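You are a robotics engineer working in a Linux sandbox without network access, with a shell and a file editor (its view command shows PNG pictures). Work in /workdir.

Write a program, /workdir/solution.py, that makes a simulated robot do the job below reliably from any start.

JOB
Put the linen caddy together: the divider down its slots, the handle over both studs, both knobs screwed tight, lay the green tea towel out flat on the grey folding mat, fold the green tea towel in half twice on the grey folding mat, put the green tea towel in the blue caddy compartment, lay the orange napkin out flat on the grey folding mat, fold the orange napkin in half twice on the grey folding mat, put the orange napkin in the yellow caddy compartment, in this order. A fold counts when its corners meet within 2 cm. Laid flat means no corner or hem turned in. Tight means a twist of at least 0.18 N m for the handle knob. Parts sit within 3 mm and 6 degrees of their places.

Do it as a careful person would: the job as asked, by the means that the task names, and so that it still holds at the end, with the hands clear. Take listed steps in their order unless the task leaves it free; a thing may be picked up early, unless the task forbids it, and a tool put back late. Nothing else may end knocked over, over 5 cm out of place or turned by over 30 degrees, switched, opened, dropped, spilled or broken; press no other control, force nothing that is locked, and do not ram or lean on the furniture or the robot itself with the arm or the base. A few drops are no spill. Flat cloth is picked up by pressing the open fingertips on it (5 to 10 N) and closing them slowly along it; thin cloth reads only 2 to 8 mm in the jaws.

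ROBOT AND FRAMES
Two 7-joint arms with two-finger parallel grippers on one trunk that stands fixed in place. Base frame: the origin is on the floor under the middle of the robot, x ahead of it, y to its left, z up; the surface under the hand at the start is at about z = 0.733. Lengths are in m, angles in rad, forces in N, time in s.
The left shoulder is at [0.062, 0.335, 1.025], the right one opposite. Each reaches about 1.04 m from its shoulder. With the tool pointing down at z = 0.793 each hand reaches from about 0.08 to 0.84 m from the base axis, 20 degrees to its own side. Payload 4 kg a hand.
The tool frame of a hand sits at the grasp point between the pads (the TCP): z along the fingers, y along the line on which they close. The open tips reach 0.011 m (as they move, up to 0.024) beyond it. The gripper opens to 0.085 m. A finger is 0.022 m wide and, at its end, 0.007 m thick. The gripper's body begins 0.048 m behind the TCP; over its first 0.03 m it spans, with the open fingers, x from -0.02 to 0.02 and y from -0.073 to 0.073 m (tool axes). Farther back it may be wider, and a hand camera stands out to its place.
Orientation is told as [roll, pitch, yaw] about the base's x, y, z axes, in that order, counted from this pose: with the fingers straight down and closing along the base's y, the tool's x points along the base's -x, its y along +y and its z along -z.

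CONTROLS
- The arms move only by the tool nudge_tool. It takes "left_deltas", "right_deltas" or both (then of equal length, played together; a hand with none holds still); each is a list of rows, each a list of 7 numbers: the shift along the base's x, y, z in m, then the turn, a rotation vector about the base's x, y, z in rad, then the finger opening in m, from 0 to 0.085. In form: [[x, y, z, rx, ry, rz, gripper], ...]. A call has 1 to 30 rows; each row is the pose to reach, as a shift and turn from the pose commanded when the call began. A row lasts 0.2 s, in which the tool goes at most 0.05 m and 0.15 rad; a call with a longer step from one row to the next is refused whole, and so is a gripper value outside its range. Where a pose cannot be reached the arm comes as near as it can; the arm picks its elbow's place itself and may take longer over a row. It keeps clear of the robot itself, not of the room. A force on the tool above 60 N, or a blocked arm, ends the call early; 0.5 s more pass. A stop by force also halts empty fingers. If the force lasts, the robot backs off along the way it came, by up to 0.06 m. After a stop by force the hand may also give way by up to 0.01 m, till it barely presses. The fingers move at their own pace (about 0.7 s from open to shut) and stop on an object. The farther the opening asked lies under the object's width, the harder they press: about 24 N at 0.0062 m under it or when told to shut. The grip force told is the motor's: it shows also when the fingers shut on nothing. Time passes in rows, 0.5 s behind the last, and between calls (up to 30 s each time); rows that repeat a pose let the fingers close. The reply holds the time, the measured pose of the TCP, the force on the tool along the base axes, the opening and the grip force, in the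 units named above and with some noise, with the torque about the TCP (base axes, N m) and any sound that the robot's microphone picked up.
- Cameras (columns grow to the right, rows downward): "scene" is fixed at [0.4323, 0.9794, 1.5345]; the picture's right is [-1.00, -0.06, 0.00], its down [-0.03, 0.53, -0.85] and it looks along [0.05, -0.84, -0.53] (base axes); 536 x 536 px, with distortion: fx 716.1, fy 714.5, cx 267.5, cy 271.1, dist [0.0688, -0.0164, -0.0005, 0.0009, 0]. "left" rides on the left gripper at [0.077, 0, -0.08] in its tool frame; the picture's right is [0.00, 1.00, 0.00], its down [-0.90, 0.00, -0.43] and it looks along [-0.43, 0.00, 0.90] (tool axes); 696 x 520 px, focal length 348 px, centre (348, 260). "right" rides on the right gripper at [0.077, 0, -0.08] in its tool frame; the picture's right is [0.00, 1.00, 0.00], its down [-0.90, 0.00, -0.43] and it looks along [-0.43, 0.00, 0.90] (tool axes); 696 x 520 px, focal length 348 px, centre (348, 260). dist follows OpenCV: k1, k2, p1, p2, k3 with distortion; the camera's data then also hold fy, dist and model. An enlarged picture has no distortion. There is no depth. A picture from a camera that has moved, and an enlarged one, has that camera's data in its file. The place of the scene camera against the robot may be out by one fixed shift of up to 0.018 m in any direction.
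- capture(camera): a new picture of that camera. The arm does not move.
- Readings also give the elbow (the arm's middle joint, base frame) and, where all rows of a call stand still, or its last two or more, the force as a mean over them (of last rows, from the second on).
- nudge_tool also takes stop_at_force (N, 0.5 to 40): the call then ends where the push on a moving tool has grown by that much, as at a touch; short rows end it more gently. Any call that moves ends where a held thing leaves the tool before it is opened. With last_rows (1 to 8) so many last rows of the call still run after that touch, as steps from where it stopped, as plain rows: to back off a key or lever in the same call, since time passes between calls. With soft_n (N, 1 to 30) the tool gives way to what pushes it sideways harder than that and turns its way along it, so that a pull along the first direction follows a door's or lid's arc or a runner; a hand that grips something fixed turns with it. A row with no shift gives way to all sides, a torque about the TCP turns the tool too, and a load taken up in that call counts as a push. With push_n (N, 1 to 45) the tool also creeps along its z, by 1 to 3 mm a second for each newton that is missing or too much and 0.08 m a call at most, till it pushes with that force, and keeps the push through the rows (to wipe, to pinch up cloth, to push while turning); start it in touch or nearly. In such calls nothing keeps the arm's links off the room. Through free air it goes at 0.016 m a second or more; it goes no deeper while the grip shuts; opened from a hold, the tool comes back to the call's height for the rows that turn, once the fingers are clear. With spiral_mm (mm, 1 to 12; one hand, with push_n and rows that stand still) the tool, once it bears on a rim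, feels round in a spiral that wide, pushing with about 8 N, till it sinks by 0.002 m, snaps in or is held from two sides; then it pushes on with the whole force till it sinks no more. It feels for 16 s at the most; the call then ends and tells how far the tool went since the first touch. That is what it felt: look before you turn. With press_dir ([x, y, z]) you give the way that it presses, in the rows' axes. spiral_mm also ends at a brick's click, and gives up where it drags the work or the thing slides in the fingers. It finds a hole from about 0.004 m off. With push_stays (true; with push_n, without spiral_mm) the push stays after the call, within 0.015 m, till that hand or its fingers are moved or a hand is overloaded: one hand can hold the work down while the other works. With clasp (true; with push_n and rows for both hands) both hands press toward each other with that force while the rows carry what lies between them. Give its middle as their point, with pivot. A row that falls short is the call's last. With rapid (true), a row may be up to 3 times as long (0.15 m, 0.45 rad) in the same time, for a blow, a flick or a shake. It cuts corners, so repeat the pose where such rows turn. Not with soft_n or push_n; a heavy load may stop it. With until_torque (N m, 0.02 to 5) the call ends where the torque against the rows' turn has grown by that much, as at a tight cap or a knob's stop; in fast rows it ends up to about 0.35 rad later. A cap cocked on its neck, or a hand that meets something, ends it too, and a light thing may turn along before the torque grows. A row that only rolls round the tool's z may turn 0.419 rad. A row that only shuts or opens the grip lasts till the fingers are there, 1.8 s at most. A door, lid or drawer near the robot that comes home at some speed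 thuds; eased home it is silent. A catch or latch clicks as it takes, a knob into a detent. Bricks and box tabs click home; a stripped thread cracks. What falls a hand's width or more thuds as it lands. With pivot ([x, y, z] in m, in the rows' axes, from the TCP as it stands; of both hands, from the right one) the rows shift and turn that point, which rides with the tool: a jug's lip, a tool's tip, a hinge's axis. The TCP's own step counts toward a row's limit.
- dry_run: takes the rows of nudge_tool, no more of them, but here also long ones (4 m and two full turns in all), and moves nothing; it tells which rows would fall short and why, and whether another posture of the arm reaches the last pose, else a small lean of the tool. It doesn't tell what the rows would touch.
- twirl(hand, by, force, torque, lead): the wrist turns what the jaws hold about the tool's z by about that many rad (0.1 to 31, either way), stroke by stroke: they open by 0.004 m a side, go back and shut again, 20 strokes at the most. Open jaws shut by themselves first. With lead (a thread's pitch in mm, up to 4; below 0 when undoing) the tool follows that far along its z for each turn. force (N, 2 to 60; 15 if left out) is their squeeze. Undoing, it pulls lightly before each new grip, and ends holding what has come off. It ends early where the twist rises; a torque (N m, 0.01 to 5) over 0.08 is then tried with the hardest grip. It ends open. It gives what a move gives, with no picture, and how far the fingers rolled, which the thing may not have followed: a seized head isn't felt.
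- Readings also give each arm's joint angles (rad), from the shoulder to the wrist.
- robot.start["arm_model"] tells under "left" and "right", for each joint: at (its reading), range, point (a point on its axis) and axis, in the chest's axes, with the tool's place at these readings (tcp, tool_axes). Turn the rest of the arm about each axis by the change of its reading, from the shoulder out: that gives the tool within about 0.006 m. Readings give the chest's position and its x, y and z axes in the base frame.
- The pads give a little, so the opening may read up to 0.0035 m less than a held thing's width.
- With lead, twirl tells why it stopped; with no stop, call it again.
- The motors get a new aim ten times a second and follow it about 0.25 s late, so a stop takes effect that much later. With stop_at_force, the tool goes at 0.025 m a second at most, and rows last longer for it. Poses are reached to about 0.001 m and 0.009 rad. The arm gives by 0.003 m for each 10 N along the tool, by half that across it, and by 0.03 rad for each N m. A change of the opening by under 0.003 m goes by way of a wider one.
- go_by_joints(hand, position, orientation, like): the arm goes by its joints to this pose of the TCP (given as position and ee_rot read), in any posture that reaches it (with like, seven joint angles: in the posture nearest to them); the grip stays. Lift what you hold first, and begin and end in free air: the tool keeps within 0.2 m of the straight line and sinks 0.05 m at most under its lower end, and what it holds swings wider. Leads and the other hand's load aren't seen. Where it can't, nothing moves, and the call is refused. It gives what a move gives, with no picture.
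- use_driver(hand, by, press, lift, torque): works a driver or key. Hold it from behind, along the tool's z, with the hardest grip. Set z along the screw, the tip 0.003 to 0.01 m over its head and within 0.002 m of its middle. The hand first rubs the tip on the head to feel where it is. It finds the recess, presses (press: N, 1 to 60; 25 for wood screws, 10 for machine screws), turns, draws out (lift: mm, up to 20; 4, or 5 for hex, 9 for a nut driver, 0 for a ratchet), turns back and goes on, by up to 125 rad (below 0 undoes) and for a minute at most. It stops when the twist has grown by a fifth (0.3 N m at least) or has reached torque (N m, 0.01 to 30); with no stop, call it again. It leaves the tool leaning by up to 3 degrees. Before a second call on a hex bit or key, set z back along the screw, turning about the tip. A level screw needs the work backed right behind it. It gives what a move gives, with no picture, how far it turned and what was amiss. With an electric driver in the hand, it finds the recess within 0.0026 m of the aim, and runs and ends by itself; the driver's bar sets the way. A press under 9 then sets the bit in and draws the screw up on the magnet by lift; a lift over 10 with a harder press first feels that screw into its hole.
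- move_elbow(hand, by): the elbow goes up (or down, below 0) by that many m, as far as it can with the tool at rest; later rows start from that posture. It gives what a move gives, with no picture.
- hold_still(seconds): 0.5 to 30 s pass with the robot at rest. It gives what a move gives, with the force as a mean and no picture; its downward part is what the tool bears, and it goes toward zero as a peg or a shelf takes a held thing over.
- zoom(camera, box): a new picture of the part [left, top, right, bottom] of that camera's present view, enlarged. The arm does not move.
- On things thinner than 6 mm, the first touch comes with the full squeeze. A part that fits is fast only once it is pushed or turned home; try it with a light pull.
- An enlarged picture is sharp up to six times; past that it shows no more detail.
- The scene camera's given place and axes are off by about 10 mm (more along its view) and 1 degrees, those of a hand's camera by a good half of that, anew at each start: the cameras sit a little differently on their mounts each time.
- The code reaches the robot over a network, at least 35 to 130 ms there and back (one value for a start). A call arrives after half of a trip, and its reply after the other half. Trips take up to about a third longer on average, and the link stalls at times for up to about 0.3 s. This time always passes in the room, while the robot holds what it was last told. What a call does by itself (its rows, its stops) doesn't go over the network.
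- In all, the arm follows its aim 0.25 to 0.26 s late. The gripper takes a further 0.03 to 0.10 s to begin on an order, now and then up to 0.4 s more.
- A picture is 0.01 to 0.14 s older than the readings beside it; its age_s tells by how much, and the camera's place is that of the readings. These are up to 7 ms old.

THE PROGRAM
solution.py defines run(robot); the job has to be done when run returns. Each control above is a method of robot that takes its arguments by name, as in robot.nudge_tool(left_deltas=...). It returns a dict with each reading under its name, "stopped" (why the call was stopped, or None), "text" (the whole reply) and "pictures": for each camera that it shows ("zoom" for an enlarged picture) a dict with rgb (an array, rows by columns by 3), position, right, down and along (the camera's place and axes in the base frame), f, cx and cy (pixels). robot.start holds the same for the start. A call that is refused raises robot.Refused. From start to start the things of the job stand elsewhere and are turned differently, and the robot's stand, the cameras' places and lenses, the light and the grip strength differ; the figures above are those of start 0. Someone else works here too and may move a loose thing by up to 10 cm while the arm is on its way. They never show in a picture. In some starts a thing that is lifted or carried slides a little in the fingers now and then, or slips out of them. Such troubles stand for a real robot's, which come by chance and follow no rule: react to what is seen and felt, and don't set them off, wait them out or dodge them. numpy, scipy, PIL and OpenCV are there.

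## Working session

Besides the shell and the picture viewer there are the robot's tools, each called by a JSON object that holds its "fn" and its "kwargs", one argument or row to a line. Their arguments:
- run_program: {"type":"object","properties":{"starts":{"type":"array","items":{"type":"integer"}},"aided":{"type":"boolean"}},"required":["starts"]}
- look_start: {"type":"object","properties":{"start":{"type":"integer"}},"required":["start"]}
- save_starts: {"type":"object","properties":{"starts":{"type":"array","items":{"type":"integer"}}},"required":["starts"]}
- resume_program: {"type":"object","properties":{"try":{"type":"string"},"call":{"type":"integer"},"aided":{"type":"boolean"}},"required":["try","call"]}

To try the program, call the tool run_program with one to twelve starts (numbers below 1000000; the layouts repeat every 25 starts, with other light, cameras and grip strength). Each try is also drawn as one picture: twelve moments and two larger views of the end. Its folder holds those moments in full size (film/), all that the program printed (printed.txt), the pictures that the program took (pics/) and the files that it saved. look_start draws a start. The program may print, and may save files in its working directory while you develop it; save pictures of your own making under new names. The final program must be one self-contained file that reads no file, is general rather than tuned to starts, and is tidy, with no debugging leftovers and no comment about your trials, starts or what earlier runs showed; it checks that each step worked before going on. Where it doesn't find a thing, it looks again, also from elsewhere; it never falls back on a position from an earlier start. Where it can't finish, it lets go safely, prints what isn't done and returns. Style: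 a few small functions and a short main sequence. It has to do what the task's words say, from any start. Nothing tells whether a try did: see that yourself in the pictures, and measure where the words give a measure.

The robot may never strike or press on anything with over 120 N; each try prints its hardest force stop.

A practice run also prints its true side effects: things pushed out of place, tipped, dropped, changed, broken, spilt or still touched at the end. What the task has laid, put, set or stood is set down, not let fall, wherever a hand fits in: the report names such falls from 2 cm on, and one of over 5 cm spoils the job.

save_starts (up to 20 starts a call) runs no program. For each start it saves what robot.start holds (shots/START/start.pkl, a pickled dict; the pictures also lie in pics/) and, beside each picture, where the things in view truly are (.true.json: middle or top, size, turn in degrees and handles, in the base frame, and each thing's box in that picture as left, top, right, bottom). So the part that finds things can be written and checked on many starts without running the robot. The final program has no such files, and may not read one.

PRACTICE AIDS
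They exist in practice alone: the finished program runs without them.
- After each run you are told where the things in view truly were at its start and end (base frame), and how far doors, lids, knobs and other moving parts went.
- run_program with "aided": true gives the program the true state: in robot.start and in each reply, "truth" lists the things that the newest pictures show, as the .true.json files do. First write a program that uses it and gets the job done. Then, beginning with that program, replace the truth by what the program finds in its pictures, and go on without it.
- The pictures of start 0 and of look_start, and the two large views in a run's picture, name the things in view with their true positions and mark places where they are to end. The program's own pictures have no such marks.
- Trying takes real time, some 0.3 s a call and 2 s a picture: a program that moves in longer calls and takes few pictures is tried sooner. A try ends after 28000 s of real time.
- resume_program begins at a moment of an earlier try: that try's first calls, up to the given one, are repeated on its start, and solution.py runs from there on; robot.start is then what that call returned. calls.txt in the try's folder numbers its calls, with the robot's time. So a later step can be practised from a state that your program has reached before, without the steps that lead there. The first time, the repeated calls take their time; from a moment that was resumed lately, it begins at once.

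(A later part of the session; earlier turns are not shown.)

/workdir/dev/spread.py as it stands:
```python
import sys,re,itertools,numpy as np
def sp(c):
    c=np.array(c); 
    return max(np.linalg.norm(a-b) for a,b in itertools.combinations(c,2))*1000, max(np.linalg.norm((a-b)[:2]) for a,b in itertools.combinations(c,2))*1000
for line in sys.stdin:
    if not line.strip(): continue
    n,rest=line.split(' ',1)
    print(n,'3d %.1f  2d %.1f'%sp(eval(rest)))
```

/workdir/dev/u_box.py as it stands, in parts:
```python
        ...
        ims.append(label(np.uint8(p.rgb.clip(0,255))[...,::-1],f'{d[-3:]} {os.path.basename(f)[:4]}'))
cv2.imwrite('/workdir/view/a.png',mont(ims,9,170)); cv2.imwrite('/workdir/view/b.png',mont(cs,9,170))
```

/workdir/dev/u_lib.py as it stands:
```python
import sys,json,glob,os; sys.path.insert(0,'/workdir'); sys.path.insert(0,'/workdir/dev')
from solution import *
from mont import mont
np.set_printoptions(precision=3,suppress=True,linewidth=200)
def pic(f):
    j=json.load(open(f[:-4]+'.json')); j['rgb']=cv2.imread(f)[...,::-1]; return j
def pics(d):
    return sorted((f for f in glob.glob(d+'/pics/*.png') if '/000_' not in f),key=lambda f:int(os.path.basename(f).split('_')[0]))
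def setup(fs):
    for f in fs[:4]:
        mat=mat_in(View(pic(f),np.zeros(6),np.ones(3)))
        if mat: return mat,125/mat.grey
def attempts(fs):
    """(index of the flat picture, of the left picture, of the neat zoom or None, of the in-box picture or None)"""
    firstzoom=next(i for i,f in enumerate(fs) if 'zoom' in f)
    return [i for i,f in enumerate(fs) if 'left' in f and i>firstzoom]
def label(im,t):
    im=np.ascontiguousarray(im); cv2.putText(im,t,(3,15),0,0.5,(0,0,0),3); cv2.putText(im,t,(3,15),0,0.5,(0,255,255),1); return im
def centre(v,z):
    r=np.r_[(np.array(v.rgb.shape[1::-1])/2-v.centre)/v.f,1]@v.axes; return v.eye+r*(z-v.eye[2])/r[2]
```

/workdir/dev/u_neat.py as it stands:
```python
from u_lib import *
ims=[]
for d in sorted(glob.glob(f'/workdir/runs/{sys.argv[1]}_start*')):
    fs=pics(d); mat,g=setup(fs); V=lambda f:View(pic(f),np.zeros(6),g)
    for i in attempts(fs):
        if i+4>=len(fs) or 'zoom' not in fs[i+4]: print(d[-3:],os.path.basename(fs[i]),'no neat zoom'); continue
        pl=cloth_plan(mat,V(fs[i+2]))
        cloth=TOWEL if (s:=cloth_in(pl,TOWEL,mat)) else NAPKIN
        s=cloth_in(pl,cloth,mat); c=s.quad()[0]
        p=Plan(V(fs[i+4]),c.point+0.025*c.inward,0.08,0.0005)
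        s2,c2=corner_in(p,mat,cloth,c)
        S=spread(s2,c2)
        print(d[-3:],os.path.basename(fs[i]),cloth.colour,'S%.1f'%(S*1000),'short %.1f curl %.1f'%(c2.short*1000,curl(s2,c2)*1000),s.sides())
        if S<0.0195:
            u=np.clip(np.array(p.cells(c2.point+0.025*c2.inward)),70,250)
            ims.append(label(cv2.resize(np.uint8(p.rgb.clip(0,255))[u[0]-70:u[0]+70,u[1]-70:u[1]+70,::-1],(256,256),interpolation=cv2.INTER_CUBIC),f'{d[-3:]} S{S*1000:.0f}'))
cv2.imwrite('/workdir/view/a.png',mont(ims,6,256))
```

{"fn": "run_program", "kwargs": {
  "starts": [212,213,214,215,216,217,218,219,220,221,222,223]
}}

```text
start 212: the program ran to its end; ended at 1617 s after 634 calls; force stops 0; side effects: none; picture: runs/126_start212/film.png
truly, at the start (base frame, m): caddy divider middle [0.643, -0.25, 0.761], turned -111.0 degrees; caddy handle middle [0.377, -0.281, 0.741], turned -3.0 degrees; handle knob middle [0.383, -0.162, 0.744], turned -111.0 degrees; handle knob middle [0.376, -0.221, 0.744], turned 14.0 degrees; green tea towel middle [0.301, 0.188, 0.75], its own corners [[0.306, 0.261, 0.731], [0.256, 0.221, 0.731], [0.389, 0.057, 0.733], [0.431, 0.108, 0.732]], 25% lying open; grey folding mat top [0.5, -0.185, 0.733], turned -90.0 degrees; blue caddy compartment top [0.379, -0.545, 0.736], turned -90.0 degrees; orange napkin middle [0.654, 0.156, 0.745], its own corners [[0.703, 0.189, 0.731], [0.73, 0.108, 0.747], [0.626, 0.008, 0.734], [0.569, 0.205, 0.731]], 37% lying open; yellow caddy compartment top [0.622, -0.545, 0.736], turned -90.0 degrees; linen caddy middle [0.49, -0.545, 0.805], turned -90.0 degrees; fountain tower middle [0.44, 0.378, 0.797], turned -90.0 degrees; fountain auger middle [0.535, 0.398,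 0.819], turned -90.0 degrees
truly, at the end (base frame, m): caddy divider middle [0.506, -0.545, 0.764], turned -90.0 degrees; caddy handle middle [0.507, -0.546, 0.858], turned -90.0 degrees; handle knob middle [0.506, -0.662, 0.877], turned -78.0 degrees; handle knob middle [0.506, -0.428, 0.877], turned 48.0 degrees; green tea towel middle [0.365, -0.558, 0.74], its own corners [[0.262, -0.498, 0.74], [0.26, -0.496, 0.749], [0.261, -0.496, 0.742], [0.265, -0.492, 0.741]], 26% lying open; grey folding mat top [0.5, -0.185, 0.733], turned -90.0 degrees; blue caddy compartment top [0.375, -0.545, 0.736], turned -90.0 degrees; orange napkin middle [0.633, -0.556, 0.739], its own corners [[0.557, -0.485, 0.74], [0.557, -0.483, 0.738], [0.557, -0.491, 0.738], [0.554, -0.489, 0.737]], 25% lying open; yellow caddy compartment top [0.618, -0.545, 0.736], turned -90.0 degrees; linen caddy middle [0.486, -0.545, 0.805], turned -90.0 degrees; fountain tower middle [0.44, 0.378, 0.797], turned -90.0 degrees; medium tier middle [0.425, 0.483, 0.743], turned -90.0 degrees; small tier middle [0.325, 0.393, 0.743], turned -90.0 degrees; fountain crown middle [0.3, 0.498, 0.742], turned -90.0 degrees; fountain base middle [0.44, 0.633, 0.772], turned -90.0 degrees; tier spacer middle [0.29, 0.593, 0.738], turned -90.0 degrees
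The caddy is put together, with the tea towel and the napkin folded in it.

start 213: the program ran to its end; ended at 1841 s after 744 calls; force stops 0; side effects: none; picture: runs/126_start213/film.png
truly, at the start (base frame, m): caddy divider middle [0.807, -0.252, 0.761], turned 108.0 degrees; caddy handle middle [0.673, -0.198, 0.741], turned -82.0 degrees; handle knob middle [0.495, -0.312, 0.744], turned 6.0 degrees; handle knob middle [0.539, -0.109, 0.744], turned -45.0 degrees; green tea towel middle [0.46, 0.109, 0.749], its own corners [[0.414, 0.198, 0.731], [0.39, 0.12, 0.735], [0.566, 0.041, 0.734], [0.525, 0.144, 0.746]], 26% lying open; grey folding mat top [0.6, -0.185, 0.733], turned -90.0 degrees; blue caddy compartment top [0.478, -0.545, 0.736], turned -90.0 degrees; orange napkin middle [0.727, 0.169, 0.747], its own corners [[0.776, 0.18, 0.731], [0.76, 0.087, 0.766], [0.756, 0.096, 0.74], [0.664, 0.256, 0.731]], 25% lying open; yellow caddy compartment top [0.721, -0.545, 0.736], turned -90.0 degrees; linen caddy middle [0.59, -0.545, 0.805], turned -90.0 degrees; fountain tower middle [0.54, 0.378, 0.797], turned -90.0 degrees
truly, at the end (base frame, m): caddy divider middle [0.61, -0.559, 0.764], turned -90.0 degrees; caddy handle middle [0.61, -0.56, 0.858], turned -90.0 degrees; handle knob middle [0.61, -0.442, 0.877], turned 53.0 degrees; handle knob middle [0.609, -0.676, 0.877], turned -4.0 degrees; green tea towel middle [0.469, -0.571, 0.74], its own corners [[0.368, -0.504, 0.737], [0.371, -0.501, 0.747], [0.371, -0.503, 0.743], [0.37, -0.502, 0.738]], 25% lying open; grey folding mat top [0.6, -0.185, 0.733], turned -90.0 degrees; blue caddy compartment top [0.478, -0.559, 0.736], turned -90.0 degrees; orange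 napkin middle [0.742, -0.584, 0.74], its own corners [[0.66, -0.519, 0.737], [0.673, -0.513, 0.738], [0.669, -0.514, 0.739], [0.659, -0.522, 0.737]], 25% lying open; yellow caddy compartment top [0.721, -0.56, 0.736], turned -90.0 degrees; linen caddy middle [0.589, -0.559, 0.805], turned -90.0 degrees; fountain tower middle [0.54, 0.378, 0.797], turned -90.0 degrees; small tier middle [0.425, 0.393, 0.743], turned -90.0 degrees; fountain auger middle [0.635, 0.397, 0.819], turned -90.0 degrees
Trying again: a move was cut short (stopped in row 9 (right hand): the held thing left the tool; the commanded pose is now the measured one).
Trying again: the divider did not go into its place.
Trying again: the divider had fallen.
Trying again: a move was cut short (stopped in row 12 (right hand): the held thing left the tool; the commanded pose is now the measured one).
The caddy is put together, with the tea towel and the napkin folded in it.

start 214: the program ran to its end; ended at 2807 s after 1210 calls; force stops 1, the hardest at 60 N; side effects: none; picture: runs/126_start214/film.png
truly, at the start (base frame, m): caddy divider middle [0.68, -0.203, 0.761], turned -95.0 degrees; caddy handle middle [0.779, -0.227, 0.741], turned -72.0 degrees; handle knob middle [0.623, -0.313, 0.744], turned -109.0 degrees; handle knob middle [0.589, -0.129, 0.744], turned -112.0 degrees; green tea towel middle [0.423, 0.126, 0.75], its own corners [[0.414, 0.213, 0.731], [0.364, 0.159, 0.735], [0.47, 0.002, 0.734], [0.512, 0.018, 0.735]], 27% lying open; grey folding mat top [0.6, -0.185, 0.733], turned -90.0 degrees; blue caddy compartment top [0.479, -0.545, 0.736], turned -90.0 degrees; orange napkin middle [0.67, 0.173, 0.746], its own corners [[0.711, 0.19,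 0.731], [0.754, 0.126, 0.735], [0.648, 0.075, 0.731], [0.623, 0.299, 0.731]], 32% lying open; yellow caddy compartment top [0.722, -0.545, 0.736], turned -90.0 degrees; fountain tower middle [0.54, 0.378, 0.797], turned -90.0 degrees; fountain auger middle [0.635, 0.398, 0.819], turned -90.0 degrees; small tier middle [0.425, 0.393, 0.743], turned -90.0 degrees; linen caddy middle [0.59, -0.545, 0.805], turned -90.0 degrees; peg stand middle [0.635, 0.398, 0.741], turned -90.0 degrees
truly, at the end (base frame, m): caddy divider middle [0.608, -0.546, 0.764], turned -90.0 degrees; caddy handle middle [0.608, -0.546, 0.858], turned -90.0 degrees; handle knob middle [0.609, -0.429, 0.877], turned -125.0 degrees; handle knob middle [0.608, -0.663, 0.877], turned -74.0 degrees; green tea towel middle [0.465, -0.558, 0.74], its own corners [[0.368, -0.493, 0.753], [0.372, -0.499, 0.747], [0.365, -0.49, 0.738], [0.368, -0.497, 0.756]], 26% lying open; grey folding mat top [0.6, -0.185, 0.733], turned -90.0 degrees; blue caddy compartment top [0.477, -0.546, 0.736], turned -90.0 degrees; orange napkin middle [0.733, -0.556, 0.739], its own corners [[0.658, -0.491, 0.745], [0.655, -0.49, 0.742], [0.652, -0.488, 0.737], [0.652, -0.487, 0.737]], 26% lying open; yellow caddy compartment top [0.72, -0.547, 0.736], turned -90.0 degrees; linen caddy middle [0.588, -0.546, 0.805], turned -90.0 degrees; small tier middle [0.425, 0.393, 0.743], turned -90.0 degrees
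Trying again: the corners of the green tea towel do not meet.
Trying again: the cloth does not come taut between the hands.
Trying again: a move was cut short (stopped in row 4 (right hand): the held thing left the tool; the commanded pose is now the measured one).
Trying again: a move was cut short (stopped in row 12 (left hand): the held thing left the tool; the commanded pose is now the measured one).
Trying again: a move was cut short (stopped in row 1 (left hand): the held thing left the tool; the commanded pose is now the measured one).
The caddy is put together, with the tea towel and the napkin folded in it.

start 215: the program ran to its end; ended at 2127 s after 828 calls; force stops 0; side effects: none; picture: runs/126_start215/film.png
truly, at the start (base frame, m): caddy divider middle [0.62, -0.182, 0.761], turned -44.0 degrees; caddy handle middle [0.37, -0.377, 0.741], turned -4.0 degrees; handle knob middle [0.474, -0.316, 0.744], turned -44.0 degrees; handle knob middle [0.348, -0.285, 0.744], turned -94.0 degrees; green tea towel middle [0.368, 0.146, 0.747], its own corners [[0.34, 0.234, 0.731], [0.311, 0.164, 0.734], [0.455, 0.081, 0.731], [0.469, 0.148, 0.731]], 27% lying open; grey folding mat top [0.5, -0.235, 0.733], turned -90.0 degrees; blue caddy compartment top [0.379, -0.595, 0.736], turned -90.0 degrees; orange napkin middle [0.636, 0.105, 0.747], its own corners [[0.688, 0.111, 0.731], [0.719, 0.053, 0.733], [0.629, 0.016, 0.731], [0.563, 0.201, 0.731]], 29% lying open; yellow caddy compartment top [0.622, -0.595, 0.736], turned -90.0 degrees; linen caddy middle [0.49, -0.595, 0.805], turned -90.0 degrees; fountain tower middle [0.44, 0.328, 0.797], turned -90.0 degrees; fountain auger middle [0.535, 0.348, 0.819], turned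 -90.0 degrees
truly, at the end (base frame, m): caddy divider middle [0.51, -0.603, 0.764], turned -90.0 degrees; caddy handle middle [0.509, -0.602, 0.858], turned -91.0 degrees; handle knob middle [0.508, -0.719, 0.877], turned -6.0 degrees; handle knob middle [0.511, -0.485, 0.877], turned -60.0 degrees; green tea towel middle [0.362, -0.613, 0.74], its own corners [[0.262, -0.549, 0.737], [0.261, -0.549, 0.746], [0.264, -0.541, 0.739], [0.261, -0.549, 0.739]], 26% lying open; grey folding mat top [0.5, -0.235, 0.733], turned -90.0 degrees; blue caddy compartment top [0.378, -0.601, 0.736], turned -91.0 degrees; orange napkin middle [0.633, -0.623, 0.739], its own corners [[0.553, -0.555, 0.737], [0.556, -0.56, 0.744], [0.558, -0.554, 0.745], [0.551, -0.56, 0.737]], 26% lying open; yellow caddy compartment top [0.621, -0.603, 0.736], turned -91.0 degrees; linen caddy middle [0.49, -0.602, 0.805], turned -91.0 degrees; fountain tower middle [0.44, 0.328, 0.797], turned -90.0 degrees
Trying again: the orange napkin did not stay neatly folded.
Trying again: the cloth does not come taut between the hands.
The caddy is put together, with the tea towel and the napkin folded in it.

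start 216: the program ran to its end; ended at 2225 s after 931 calls; force stops 0; side effects: none; picture: runs/126_start216/film.png
truly, at the start (base frame, m): caddy divider middle [0.647, -0.26, 0.761], turned -91.0 degrees; caddy handle middle [0.597, -0.209, 0.741], turned 93.0 degrees; handle knob middle [0.383, -0.275, 0.744], turned -29.0 degrees; handle knob middle [0.722, -0.366, 0.744], turned 50.0 degrees; green tea towel middle [0.365, 0.133, 0.748], its own corners [[0.332, 0.211, 0.731], [0.309, 0.149, 0.733], [0.473, 0.052, 0.734], [0.484, 0.158, 0.732]], 28% lying open; grey folding mat top [0.55, -0.185, 0.733], turned -90.0 degrees; blue caddy compartment top [0.429, -0.545, 0.736], turned -90.0 degrees; orange napkin middle [0.638, 0.189, 0.745], its own corners [[0.686, 0.21, 0.731], [0.728, 0.14, 0.731], [0.559, 0.098, 0.731], [0.583, 0.314, 0.731]], 37% lying open; yellow caddy compartment top [0.672, -0.545, 0.736], turned -90.0 degrees; fountain tower middle [0.49, 0.378, 0.797], turned -90.0 degrees; linen caddy middle [0.54, -0.545, 0.805], turned -90.0 degrees; fountain auger middle [0.585, 0.398, 0.819], turned -90.0 degrees
truly, at the end (base frame, m): caddy divider middle [0.56, -0.538, 0.764], turned -91.0 degrees; caddy handle middle [0.561, -0.54, 0.858], turned 89.0 degrees; handle knob middle [0.559, -0.656, 0.877], turned 12.0 degrees; handle knob middle [0.562, -0.422, 0.877], turned 83.0 degrees; green tea towel middle [0.422, -0.562, 0.74], its own corners [[0.318, -0.498, 0.737], [0.319, -0.502, 0.748], [0.32, -0.493, 0.741], [0.321, -0.498, 0.739]], 25% lying open; grey folding mat top [0.55, -0.185, 0.733], turned -90.0 degrees; blue caddy compartment top [0.429, -0.538, 0.736], turned -91.0 degrees; orange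 napkin middle [0.685, -0.553, 0.739], its own corners [[0.613, -0.486, 0.745], [0.607, -0.485, 0.737], [0.606, -0.483, 0.739], [0.613, -0.484, 0.745]], 26% lying open; yellow caddy compartment top [0.672, -0.541, 0.736], turned -91.0 degrees; linen caddy middle [0.54, -0.539, 0.805], turned -91.0 degrees; fountain tower middle [0.49, 0.378, 0.797], turned -90.0 degrees; fountain crown middle [0.35, 0.498, 0.742], turned -90.0 degrees; small tier middle [0.375, 0.393, 0.743], turned -90.0 degrees; medium tier middle [0.475, 0.483, 0.743], turned -90.0 degrees; fountain auger middle [0.585, 0.398, 0.819], turned -90.0 degrees; tier spacer middle [0.34, 0.593, 0.738], turned -90.0 degrees
Trying again: the pinch took no cloth.
Trying again: the corners of the orange napkin do not meet.
The caddy is put together, with the tea towel and the napkin folded in it.

start 217: the program ran to its end; ended at 4871 s after 2284 calls; force stops 0; side effects: none; picture: runs/126_start217/film.png
truly, at the start (base frame, m): caddy divider middle [0.676, -0.126, 0.761], turned -63.0 degrees; caddy handle middle [0.612, -0.28, 0.741], turned -7.0 degrees; handle knob middle [0.535, -0.08, 0.744], turned 100.0 degrees; handle knob middle [0.416, -0.269, 0.744], turned 76.0 degrees; green tea towel middle [0.383, 0.095, 0.749], its own corners [[0.393, 0.172, 0.731], [0.35, 0.117, 0.731], [0.446, -0.027, 0.734], [0.502, 0.02, 0.735]], 27% lying open; grey folding mat top [0.55, -0.185, 0.733], turned -90.0 degrees; blue caddy compartment top [0.429, -0.545, 0.736], turned -90.0 degrees; orange napkin middle [0.671, 0.174, 0.749], its own corners [[0.708, 0.188, 0.731], [0.752, 0.124, 0.731], [0.738, 0.16, 0.77], [0.587, 0.259, 0.731]], 26% lying open; yellow caddy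 compartment top [0.672, -0.545, 0.736], turned -90.0 degrees; linen caddy middle [0.54, -0.545, 0.805], turned -90.0 degrees; fountain tower middle [0.49, 0.378, 0.797], turned -90.0 degrees
truly, at the end (base frame, m): caddy divider middle [0.557, -0.546, 0.764], turned -90.0 degrees; caddy handle middle [0.558, -0.546, 0.858], turned -90.0 degrees; handle knob middle [0.557, -0.662, 0.877], turned 150.0 degrees; handle knob middle [0.558, -0.428, 0.877], turned 112.0 degrees; green tea towel middle [0.414, -0.557, 0.74], its own corners [[0.312, -0.493, 0.737], [0.313, -0.487, 0.742], [0.315, -0.482, 0.74], [0.311, -0.493, 0.739]], 25% lying open; grey folding mat top [0.55, -0.185, 0.733], turned -90.0 degrees; blue caddy compartment top [0.426, -0.545, 0.736], turned -90.0 degrees; orange napkin middle [0.68, -0.558, 0.739], its own corners [[0.601, -0.488, 0.738], [0.608, -0.487, 0.739], [0.608, -0.492, 0.74], [0.599, -0.488, 0.737]], 26% lying open; yellow caddy compartment top [0.669, -0.545, 0.736], turned -90.0 degrees; linen caddy middle [0.538, -0.545, 0.805], turned -90.0 degrees; fountain tower middle [0.49, 0.378, 0.797], turned -90.0 degrees
Trying again: a move was cut short (stopped in row 7 (right hand): the held thing left the tool; the commanded pose is now the measured one).
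Trying again: the divider had fallen.
Trying again: the pinch took no cloth.
Trying again: a move was cut short (stopped in row 5 (right hand): the held thing left the tool; the commanded pose is now the measured one).
Trying again: a move was cut short (stopped in row 3 (right hand): the held thing left the tool; the commanded pose is now the measured one).
Trying again: the orange napkin did not stay neatly folded.
Trying again: a move was cut short (stopped in row 3 (right hand): the held thing left the tool; the commanded pose is now the measured one).
Trying again: a move was cut short (stopped in row 13 (left hand): the held thing left the tool; the commanded pose is now the measured one).
Trying again: the corners of the orange napkin do not meet.
Trying again: a move was cut short (stopped in row 14 (left hand): the held thing left the tool; the commanded pose is now the measured one).
Trying again: a move was cut short (stopped in row 7 (right hand): the held thing left the tool; the commanded pose is now the measured one).
The caddy is put together, with the tea towel and the napkin folded in it.

start 218: the program ran to its end; ended at 1834 s after 709 calls; force stops 0; side effects: none; picture: runs/126_start218/film.png
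truly, at the start (base frame, m): caddy divider middle [0.667, -0.311, 0.761], turned 86.0 degrees; caddy handle middle [0.563, -0.223, 0.741], turned -112.0 degrees; handle knob middle [0.515, -0.396, 0.744], turned 141.0 degrees; handle knob middle [0.457, -0.306, 0.744], turned 106.0 degrees; green tea towel middle [0.394, 0.093, 0.746], its own corners [[0.374, 0.182, 0.731], [0.339, 0.116, 0.732], [0.481, 0.004, 0.731], [0.53, 0.047, 0.731]], 29% lying open; grey folding mat top [0.55, -0.235, 0.733], turned -90.0 degrees; blue caddy compartment top [0.429, -0.595, 0.736], turned -90.0 degrees; orange napkin middle [0.637, 0.137, 0.749], its own corners [[0.676, 0.165, 0.73], [0.726, 0.102, 0.731], [0.64, 0.073, 0.731], [0.556, 0.252, 0.731]], 31% lying open; yellow caddy compartment top [0.672, -0.595, 0.736], turned -90.0 degrees; linen caddy middle [0.54, -0.595, 0.805], turned -90.0 degrees; fountain tower middle [0.49, 0.328, 0.797], turned -90.0 degrees; fountain auger middle [0.585, 0.348, 0.819], turned -90.0 degrees
truly, at the end (base frame, m): caddy divider middle [0.561, -0.618, 0.764], turned 86.0 degrees; caddy handle middle [0.56, -0.619, 0.858], turned -94.0 degrees; handle knob middle [0.568, -0.502, 0.877], turned -151.0 degrees; handle knob middle [0.553, -0.736, 0.877], turned 143.0 degrees; green tea towel middle [0.421, -0.632, 0.74], its own corners [[0.322, -0.563, 0.738], [0.319, -0.571, 0.74], [0.32, -0.571, 0.738], [0.318, -0.566, 0.742]], 24% lying open; grey folding mat top [0.55, -0.235, 0.733], turned -90.0 degrees; blue caddy compartment top [0.429, -0.61, 0.736], turned -94.0 degrees; orange napkin middle [0.685, -0.644, 0.74], its own corners [[0.6, -0.57, 0.739], [0.605, -0.581, 0.737], [0.621, -0.565, 0.737], [0.607, -0.574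, 0.738]], 26% lying open; yellow caddy compartment top [0.672, -0.626, 0.736], turned -94.0 degrees; linen caddy middle [0.54, -0.618, 0.805], turned -94.0 degrees; fountain tower middle [0.49, 0.328, 0.797], turned -90.0 degrees; small tier middle [0.375, 0.343, 0.743], turned -90.0 degrees; medium tier middle [0.475, 0.433, 0.743], turned -90.0 degrees; fountain base middle [0.49, 0.583, 0.772], turned -90.0 degrees; fountain auger middle [0.585, 0.348, 0.819], turned -90.0 degrees; auger cap middle [0.58, 0.448, 0.742], turned -90.0 degrees
Trying again: the knob did not go into its place.
The caddy is put together, with the tea towel and the napkin folded in it.

start 219: the program ran to its end; ended at 4678 s after 2085 calls; force stops 0; side effects: none; picture: runs/126_start219/film.png
truly, at the start (base frame, m): caddy divider middle [0.683, -0.402, 0.761], turned -44.0 degrees; caddy handle middle [0.555, -0.293, 0.741], turned -86.0 degrees; handle knob middle [0.429, -0.425, 0.744], turned -6.0 degrees; handle knob middle [0.523, -0.468, 0.744], turned 88.0 degrees; green tea towel middle [0.4, 0.061, 0.747], its own corners [[0.389, 0.143, 0.731], [0.351, 0.091, 0.735], [0.491, -0.037, 0.731], [0.558, 0.037, 0.732]], 28% lying open; grey folding mat top [0.55, -0.285, 0.733], turned -90.0 degrees; blue caddy compartment top [0.429, -0.645, 0.736], turned -90.0 degrees; orange napkin middle [0.699, 0.072, 0.748], its own corners [[0.734, 0.085, 0.731], [0.749, 0.012, 0.743], [0.735, 0.021, 0.75], [0.654, 0.186, 0.731]], 27% lying open; yellow caddy compartment top [0.672, -0.645, 0.736], turned -90.0 degrees; linen caddy middle [0.54, -0.645, 0.805], turned -90.0 degrees; fountain tower middle [0.49, 0.278, 0.797], turned -90.0 degrees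; small tier middle [0.375, 0.293, 0.743], turned -90.0 degrees; fountain auger middle [0.585, 0.298, 0.819], turned -90.0 degrees
truly, at the end (base frame, m): caddy divider middle [0.56, -0.644, 0.764], turned -90.0 degrees; caddy handle middle [0.559, -0.644, 0.858], turned -90.0 degrees; handle knob middle [0.559, -0.527, 0.877], turned 24.0 degrees; handle knob middle [0.56, -0.761, 0.877], turned -43.0 degrees; green tea towel middle [0.42, -0.656, 0.74], its own corners [[0.322, -0.587, 0.753], [0.321, -0.592, 0.74], [0.319, -0.585, 0.741], [0.322, -0.585, 0.743]], 24% lying open; grey folding mat top [0.55, -0.285, 0.733], turned -90.0 degrees; blue caddy compartment top [0.428, -0.645, 0.736], turned -90.0 degrees; orange napkin middle [0.684, -0.65, 0.74], its own corners [[0.604, -0.584, 0.747], [0.609, -0.581, 0.746], [0.61, -0.582, 0.744], [0.604, -0.582, 0.737]], 26% lying open; yellow caddy compartment top [0.671, -0.644, 0.736], turned -90.0 degrees; linen caddy middle [0.54, -0.644, 0.805], turned -90.0 degrees; fountain tower middle [0.49, 0.278, 0.797], turned -90.0 degrees; small tier middle [0.375, 0.293, 0.743], turned -90.0 degrees; fountain auger middle [0.585, 0.298, 0.819], turned -90.0 degrees
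Trying again: the arm does not get to the cloth.
Trying again: a move was cut short (stopped in row 16 (right hand): the held thing left the tool; the commanded pose is now the measured one).
Trying again: a move was cut short (stopped in row 4 (right hand): the held thing left the tool; the commanded pose is now the measured one).
Trying again: a move was cut short (stopped in row 3 (right hand): the held thing left the tool; the commanded pose is now the measured one).
Trying again: a move was cut short (stopped in row 17 (left hand): the held thing left the tool; the commanded pose is now the measured one).
Trying again: a move was cut short (stopped in row 12 (right hand): the held thing left the tool; the commanded pose is now the measured one).
Trying again: a move was cut short (stopped in row 8 (right hand): the held thing left the tool; the commanded pose is now the measured one).
Trying again: the cloth does not come taut between the hands.
Trying again: the corners of the orange napkin do not meet.
Trying again: a move was cut short (stopped in row 3 (right hand): the held thing left the tool; the commanded pose is now the measured one).
Trying again: the corners of the orange napkin do not meet.
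Trying again: a move was cut short (stopped in row 9 (right hand): the held thing left the tool; the commanded pose is now the measured one).
Trying again: the pinch took no cloth.
The caddy is put together, with the tea towel and the napkin folded in it.

start 220: the program ran to its end; ended at 1513 s after 575 calls; force stops 0; side effects: none; picture: runs/126_start220/film.png
truly, at the start (base frame, m): caddy divider middle [0.577, -0.195, 0.761], turned 94.0 degrees; caddy handle middle [0.329, -0.192, 0.741], turned -100.0 degrees; handle knob middle [0.443, -0.157, 0.744], turned 69.0 degrees; handle knob middle [0.432, -0.334, 0.744], turned -70.0 degrees; green tea towel middle [0.351, 0.122, 0.747], its own corners [[0.332, 0.21, 0.731], [0.307, 0.143, 0.731], [0.44, 0.016, 0.731], [0.489, 0.082, 0.732]], 29% lying open; grey folding mat top [0.5, -0.235, 0.733], turned -90.0 degrees; blue caddy compartment top [0.379, -0.595, 0.736], turned -90.0 degrees; orange napkin middle [0.65, 0.127, 0.746], its own corners [[0.686, 0.146, 0.731], [0.724, 0.081, 0.736], [0.712, 0.067, 0.735], [0.568, 0.227, 0.731]], 28% lying open; yellow caddy compartment top [0.622, -0.595, 0.736], turned -90.0 degrees; linen caddy middle [0.49, -0.595, 0.805], turned -90.0 degrees; fountain tower middle [0.44, 0.328, 0.797], turned -90.0 degrees
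truly, at the end (base frame, m): caddy divider middle [0.512, -0.6, 0.764], turned 90.0 degrees; caddy handle middle [0.512, -0.599, 0.858], turned -90.0 degrees; handle knob middle [0.511, -0.716, 0.877], turned 106.0 degrees; handle knob middle [0.513, -0.482, 0.877], turned -33.0 degrees; green tea towel middle [0.367, -0.609, 0.74], its own corners [[0.27, -0.541, 0.737], [0.267, -0.544, 0.75], [0.27, -0.539, 0.742], [0.271, -0.54, 0.738]], 27% lying open; grey folding mat top [0.5, -0.235, 0.733], turned -90.0 degrees; blue caddy compartment top [0.38, -0.598, 0.736], turned -90.0 degrees; orange napkin middle [0.635, -0.609, 0.739], its own corners [[0.554, -0.541, 0.737], [0.559, -0.538, 0.746], [0.56, -0.539, 0.738], [0.559, -0.54, 0.737]], 25% lying open; yellow caddy compartment top [0.623, -0.6, 0.736], turned -90.0 degrees; linen caddy middle [0.492, -0.599, 0.805], turned -90.0 degrees; fountain tower middle [0.44, 0.328, 0.797], turned -90.0 degrees; fountain auger middle [0.535, 0.348, 0.819], turned -90.0 degrees; fountain crown middle [0.3, 0.448, 0.742], turned -90.0 degrees; medium tier middle [0.425, 0.433, 0.743], turned -90.0 degrees; fountain base middle [0.44, 0.583, 0.772], turned -90.0 degrees; small tier middle [0.325, 0.343, 0.743], turned -90.0 degrees
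The caddy is put together, with the tea towel and the napkin folded in it.

start 221: the program ran to its end; ended at 1748 s after 673 calls; force stops 0; side effects: none; picture: runs/126_start221/film.png
truly, at the start (base frame, m): caddy divider middle [0.484, -0.187, 0.761], turned 9.0 degrees; caddy handle middle [0.74, -0.166, 0.741], turned 76.0 degrees; handle knob middle [0.588, -0.248, 0.744], turned -137.0 degrees; handle knob middle [0.436, -0.278, 0.744], turned -172.0 degrees; green tea towel middle [0.399, 0.137, 0.748], its own corners [[0.362, 0.23, 0.731], [0.333, 0.165, 0.734], [0.513, 0.088, 0.731], [0.512, 0.115, 0.739]], 26% lying open; grey folding mat top [0.55, -0.185, 0.733], turned -90.0 degrees; blue caddy compartment top [0.429, -0.545, 0.736], turned -90.0 degrees; orange napkin middle [0.658, 0.179, 0.746], its own corners [[0.687, 0.203, 0.731], [0.738, 0.143, 0.735], [0.728, 0.145, 0.735], [0.561, 0.268, 0.731]], 28% lying open; yellow caddy compartment top [0.672, -0.545, 0.736], turned -90.0 degrees; linen caddy middle [0.54, -0.545, 0.805], turned -90.0 degrees; fountain tower middle [0.49, 0.378, 0.797], turned -90.0 degrees; fountain auger middle [0.585, 0.398, 0.819], turned -90.0 degrees; peg stand middle [0.585, 0.398, 0.741], turned -90.0 degrees; small tier middle [0.375, 0.393, 0.743], turned -90.0 degrees
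truly, at the end (base frame, m): caddy divider middle [0.564, -0.544, 0.764], turned 90.0 degrees; caddy handle middle [0.565, -0.544, 0.858], turned 90.0 degrees; handle knob middle [0.564, -0.426, 0.877], turned 144.0 degrees; handle knob middle [0.563, -0.66, 0.877], turned -130.0 degrees; green tea towel middle [0.42, -0.564, 0.74], its own corners [[0.322, -0.486, 0.737], [0.318, -0.503, 0.739], [0.318, -0.504, 0.737], [0.323, -0.499, 0.741]], 26% lying open; grey folding mat top [0.55, -0.185, 0.733], turned -90.0 degrees; blue caddy compartment top [0.432, -0.543, 0.736], turned -90.0 degrees; orange napkin middle [0.692, -0.567, 0.74], its own corners [[0.611, -0.507, 0.737], [0.612, -0.506, 0.743], [0.612, -0.503, 0.738], [0.61, -0.504, 0.738]], 25% lying open; yellow caddy compartment top [0.675, -0.544, 0.736], turned -90.0 degrees; linen caddy middle [0.544, -0.543, 0.805], turned -90.0 degrees; fountain tower middle [0.49, 0.378, 0.797], turned -90.0 degrees; fountain crown middle [0.35, 0.498, 0.742], turned -90.0 degrees; small tier middle [0.375, 0.393, 0.743], turned -90.0 degrees; medium tier middle [0.475, 0.483, 0.743], turned -90.0 degrees; fountain auger middle [0.585, 0.398, 0.819], turned -90.0 degrees; tier spacer middle [0.34, 0.593, 0.738], turned -90.0 degrees
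Trying again: the knob did not go into its place.
Trying again: the knob had fallen.
The caddy is put together, with the tea towel and the napkin folded in it.

start 222: the program ran to its end; ended at 2668 s after 1235 calls; force stops 0; side effects: none; picture: runs/126_start222/film.png
truly, at the start (base frame, m): caddy divider middle [0.539, -0.192, 0.761], turned 31.0 degrees; caddy handle middle [0.452, -0.327, 0.741], turned 162.0 degrees; handle knob middle [0.395, -0.172, 0.744], turned 145.0 degrees; handle knob middle [0.504, -0.031, 0.744], turned 61.0 degrees; green tea towel middle [0.418, 0.125, 0.746], its own corners [[0.396, 0.211, 0.731], [0.358, 0.143, 0.733], [0.507, 0.034, 0.734], [0.529, 0.118, 0.732]], 28% lying open; grey folding mat top [0.55, -0.185, 0.733], turned -90.0 degrees; blue caddy compartment top [0.428, -0.545, 0.736], turned -90.0 degrees; orange napkin middle [0.676, 0.166, 0.747], its own corners [[0.712, 0.183, 0.731], [0.766, 0.111, 0.75], [0.638, 0.123, 0.732], [0.638, 0.307, 0.731]], 36% lying open; yellow caddy compartment top [0.671, -0.545, 0.736], turned -90.0 degrees; linen caddy middle [0.54, -0.545, 0.805], turned -90.0 degrees; fountain tower middle [0.49, 0.378, 0.797], turned -90.0 degrees; fountain auger middle [0.585, 0.397, 0.819], turned -90.0 degrees; small tier middle [0.375, 0.393, 0.743], turned -90.0 degrees
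truly, at the end (base frame, m): caddy divider middle [0.56, -0.547, 0.764], turned 90.0 degrees; caddy handle middle [0.56, -0.548, 0.858], turned 90.0 degrees; handle knob middle [0.559, -0.664, 0.877], turned 177.0 degrees; handle knob middle [0.56, -0.43, 0.877], turned 101.0 degrees; green tea towel middle [0.418, -0.555, 0.741], its own corners [[0.312, -0.492, 0.737], [0.317, -0.501, 0.748], [0.314, -0.488, 0.738], [0.311, -0.502, 0.738]], 25% lying open; grey folding mat top [0.55, -0.185, 0.733], turned -90.0 degrees; blue caddy compartment top [0.428, -0.547, 0.736], turned -90.0 degrees; orange napkin middle [0.684, -0.558, 0.739], its own corners [[0.608, -0.483, 0.742], [0.609, -0.487, 0.741], [0.613, -0.489, 0.75], [0.613, -0.484, 0.742]], 25% lying open; yellow caddy compartment top [0.671, -0.548, 0.736], turned -90.0 degrees; linen caddy middle [0.54, -0.547, 0.805], turned -90.0 degrees
Trying again: the handle did not go into its place.
Trying again: the handle did not go into its place.
Trying again: the orange napkin did not stay neatly folded.
Trying again: a move was cut short (stopped in row 15 (left hand): the held thing left the tool; the commanded pose is now the measured one).
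The caddy is put together, with the tea towel and the napkin folded in it.

start 223: the program ran to its end; ended at 1619 s after 621 calls; force stops 0; side effects: none; picture: runs/126_start223/film.png
truly, at the start (base frame, m): caddy divider middle [0.717, -0.279, 0.761], turned -40.0 degrees; caddy handle middle [0.523, -0.146, 0.741], turned 0.0 degrees; handle knob middle [0.39, -0.251, 0.744], turned 162.0 degrees; handle knob middle [0.559, -0.36, 0.744], turned 133.0 degrees; green tea towel middle [0.427, 0.142, 0.747], its own corners [[0.406, 0.231, 0.731], [0.365, 0.175, 0.731], [0.5, 0.064, 0.731], [0.525, 0.189, 0.732]], 27% lying open; grey folding mat top [0.55, -0.185, 0.733], turned -90.0 degrees; blue caddy compartment top [0.429, -0.545, 0.736], turned -90.0 degrees; orange napkin middle [0.66, 0.178, 0.744], its own corners [[0.7, 0.198, 0.731], [0.745, 0.143, 0.74], [0.664, 0.057, 0.731], [0.586, 0.296, 0.731]], 33% lying open; yellow caddy compartment top [0.672, -0.545, 0.736], turned -90.0 degrees; linen caddy middle [0.54, -0.545, 0.805], turned -90.0 degrees; fountain tower middle [0.49, 0.378, 0.797], turned -90.0 degrees
truly, at the end (base frame, m): caddy divider middle [0.561, -0.543, 0.764], turned -90.0 degrees; caddy handle middle [0.56, -0.544, 0.858], turned -90.0 degrees; handle knob middle [0.561, -0.661, 0.877], turned -156.0 degrees; handle knob middle [0.56, -0.427, 0.877], turned 24.0 degrees; green tea towel middle [0.418, -0.559, 0.74], its own corners [[0.318, -0.493, 0.739], [0.32, -0.49, 0.745], [0.317, -0.49, 0.748], [0.318, -0.497, 0.737]], 26% lying open; grey folding mat top [0.55, -0.185, 0.733], turned -90.0 degrees; blue caddy compartment top [0.429, -0.545, 0.736], turned -90.0 degrees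; orange napkin middle [0.681, -0.551, 0.739], its own corners [[0.606, -0.479, 0.739], [0.602, -0.48, 0.737], [0.606, -0.484, 0.74], [0.608, -0.477, 0.739]], 26% lying open; yellow caddy compartment top [0.672, -0.544, 0.736], turned -90.0 degrees; linen caddy middle [0.54, -0.544, 0.805], turned -90.0 degrees; fountain tower middle [0.49, 0.378, 0.797], turned -90.0 degrees; fountain auger middle [0.585, 0.398, 0.819], turned -90.0 degrees
The caddy is put together, with the tea towel and the napkin folded in it.
```

```bash
cd /workdir; python dev/spread.py <<'E' | paste - -
212g [[0.262, -0.498, 0.74], [0.26, -0.496, 0.749], [0.261, -0.496, 0.742], [0.265, -0.492, 0.741]]
212o [[0.557, -0.485, 0.74], [0.557, -0.483, 0.738], [0.557, -0.491, 0.738], [0.554, -0.489, 0.737]]
213g [[0.368, -0.504, 0.737], [0.371, -0.501, 0.747], [0.371, -0.503, 0.743], [0.37, -0.502, 0.738]]
213o [[0.66, -0.519, 0.737], [0.673, -0.513, 0.738], [0.669, -0.514, 0.739], [0.659, -0.522, 0.737]]
214g [[0.368, -0.493, 0.753], [0.372, -0.499, 0.747], [0.365, -0.49, 0.738], [0.368, -0.497, 0.756]]
214o [[0.658, -0.491, 0.745], [0.655, -0.49, 0.742], [0.652, -0.488, 0.737], [0.652, -0.487, 0.737]]
215g [[0.262, -0.549, 0.737], [0.261, -0.549, 0.746], [0.264, -0.541, 0.739], [0.261, -0.549, 0.739]]
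215o [[0.553, -0.555, 0.737], [0.556, -0.56, 0.744], [0.558, -0.554, 0.745], [0.551, -0.56, 0.737]]
216g [[0.318, -0.498, 0.737], [0.319, -0.502, 0.748], [0.32, -0.493, 0.741], [0.321, -0.498, 0.739]]
216o [[0.613, -0.486, 0.745], [0.607, -0.485, 0.737], [0.606, -0.483, 0.739], [0.613, -0.484, 0.745]]
217g [[0.312, -0.493, 0.737], [0.313, -0.487, 0.742], [0.315, -0.482, 0.74], [0.311, -0.493, 0.739]]
217o [[0.601, -0.488, 0.738], [0.608, -0.487, 0.739], [0.608, -0.492, 0.74], [0.599, -0.488, 0.737]]
218g [[0.322, -0.563, 0.738], [0.319, -0.571, 0.74], [0.32, -0.571, 0.738], [0.318, -0.566, 0.742]]
218o [[0.6, -0.57, 0.739], [0.605, -0.581, 0.737], [0.621, -0.565, 0.737], [0.607, -0.574, 0.738]]
219g [[0.322, -0.587, 0.753], [0.321, -0.592, 0.74], [0.319, -0.585, 0.741], [0.322, -0.585, 0.743]]
219o [[0.604, -0.584, 0.747], [0.609, -0.581, 0.746], [0.61, -0.582, 0.744], [0.604, -0.582, 0.737]]
220g [[0.27, -0.541, 0.737], [0.267, -0.544, 0.75], [0.27, -0.539, 0.742], [0.271, -0.54, 0.738]]
220o [[0.554, -0.541, 0.737], [0.559, -0.538, 0.746], [0.56, -0.539, 0.738], [0.559, -0.54, 0.737]]
221g [[0.322, -0.486, 0.737], [0.318, -0.503, 0.739], [0.318, -0.504, 0.737], [0.323, -0.499, 0.741]]
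221o [[0.611, -0.507, 0.737], [0.612, -0.506, 0.743], [0.612, -0.503, 0.738], [0.61, -0.504, 0.738]]
222g [[0.312, -0.492, 0.737], [0.317, -0.501, 0.748], [0.314, -0.488, 0.738], [0.311, -0.502, 0.738]]
222o [[0.608, -0.483, 0.742], [0.609, -0.487, 0.741], [0.613, -0.489, 0.75], [0.613, -0.484, 0.742]]
223g [[0.318, -0.493, 0.739], [0.32, -0.49, 0.745], [0.317, -0.49, 0.748], [0.318, -0.497, 0.737]]
223o [[0.606, -0.479, 0.739], [0.602, -0.48, 0.737], [0.606, -0.484, 0.74], [0.608, -0.477, 0.739]]
E
python dev/u_neat.py 126 | cut -d' ' -f1-4 | sed 's/_left.png//' | tr '\n' '|'; cp view/a.png view/n.png; echo; sed -i 's/mont(ims,9,170)/mont(ims,7,210)/' dev/u_box.py; python dev/u_box.py 126
```

```text
212g 3d 10.2  2d 6.7	212o 3d 8.0  2d 8.0
213g 3d 10.9  2d 4.2	213o 3d 16.7  2d 16.6
214g 3d 19.5  2d 11.4	214o 3d 10.8  2d 7.2
215g 3d 11.0  2d 8.5	215o 3d 12.2  2d 9.2
216g 3d 11.7  2d 9.1	216o 3d 10.0  2d 7.6
217g 3d 11.8  2d 11.7	217o 3d 10.3  2d 9.8
218g 3d 8.8  2d 8.5	218o 3d 22.6  2d 22.6
219g 3d 14.0  2d 7.3	219o 3d 10.3  2d 6.3
220g 3d 13.7  2d 5.8	220o 3d 10.7  2d 6.3
221g 3d 18.4  2d 18.4	221o 3d 6.2  2d 4.1
222g 3d 16.7  2d 14.3	222o 3d 11.2  2d 7.8
223g 3d 13.1  2d 7.3	223o 3d 7.3  2d 7.3
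212 434 green S5.9|212 625 orange S10.2|213 576 green S11.4|213 742 orange S9.6|214 539 green S17.6|214 735 green S14.5|214 1215 orange S13.0|215 409 green S12.4|215 571 orange S12.0|215 826 orange S7.8|216 418 green S16.1|216 693 orange S26.1|216 927 orange S15.4|217 459 green S6.8|217 1133 orange S12.9|217 1852 orange S17.2|217 2301 orange S16.1|218 513 green S8.2|218 703 orange S11.0|219 551 green S6.1|219 1226 orange S17.2|219 1735 orange S23.7|219 2098 orange S8.2|220 395 green S8.5|220 566 orange S5.2|221 473 green S6.8|221 668 orange S3.7|222 558 green S16.5|222 792 orange S13.3|222 1242 orange S2.0|223 442 green S8.4|223 612 orange S9.8|
212 g S1 | 212 o S6 | 213 g S1 | 213 o S14 | 214 g S2 | 214 o S4 | 215 g S3 | 215 o S20 NOT| 215 o S6 | 216 g S5 | 216 o S5 | 217 g S3 | 217 o S56 NOT| 217 o S15 | 218 g S4 | 218 o S2 | 219 g S2 | 219 o S3 | 220 g S1 | 220 o S0 | 221 g S13 | 221 o S3 | 222 g S4 | 222 o S18 NOT| 222 o S1 | 223 g S1 | 223 o S3 | 
```

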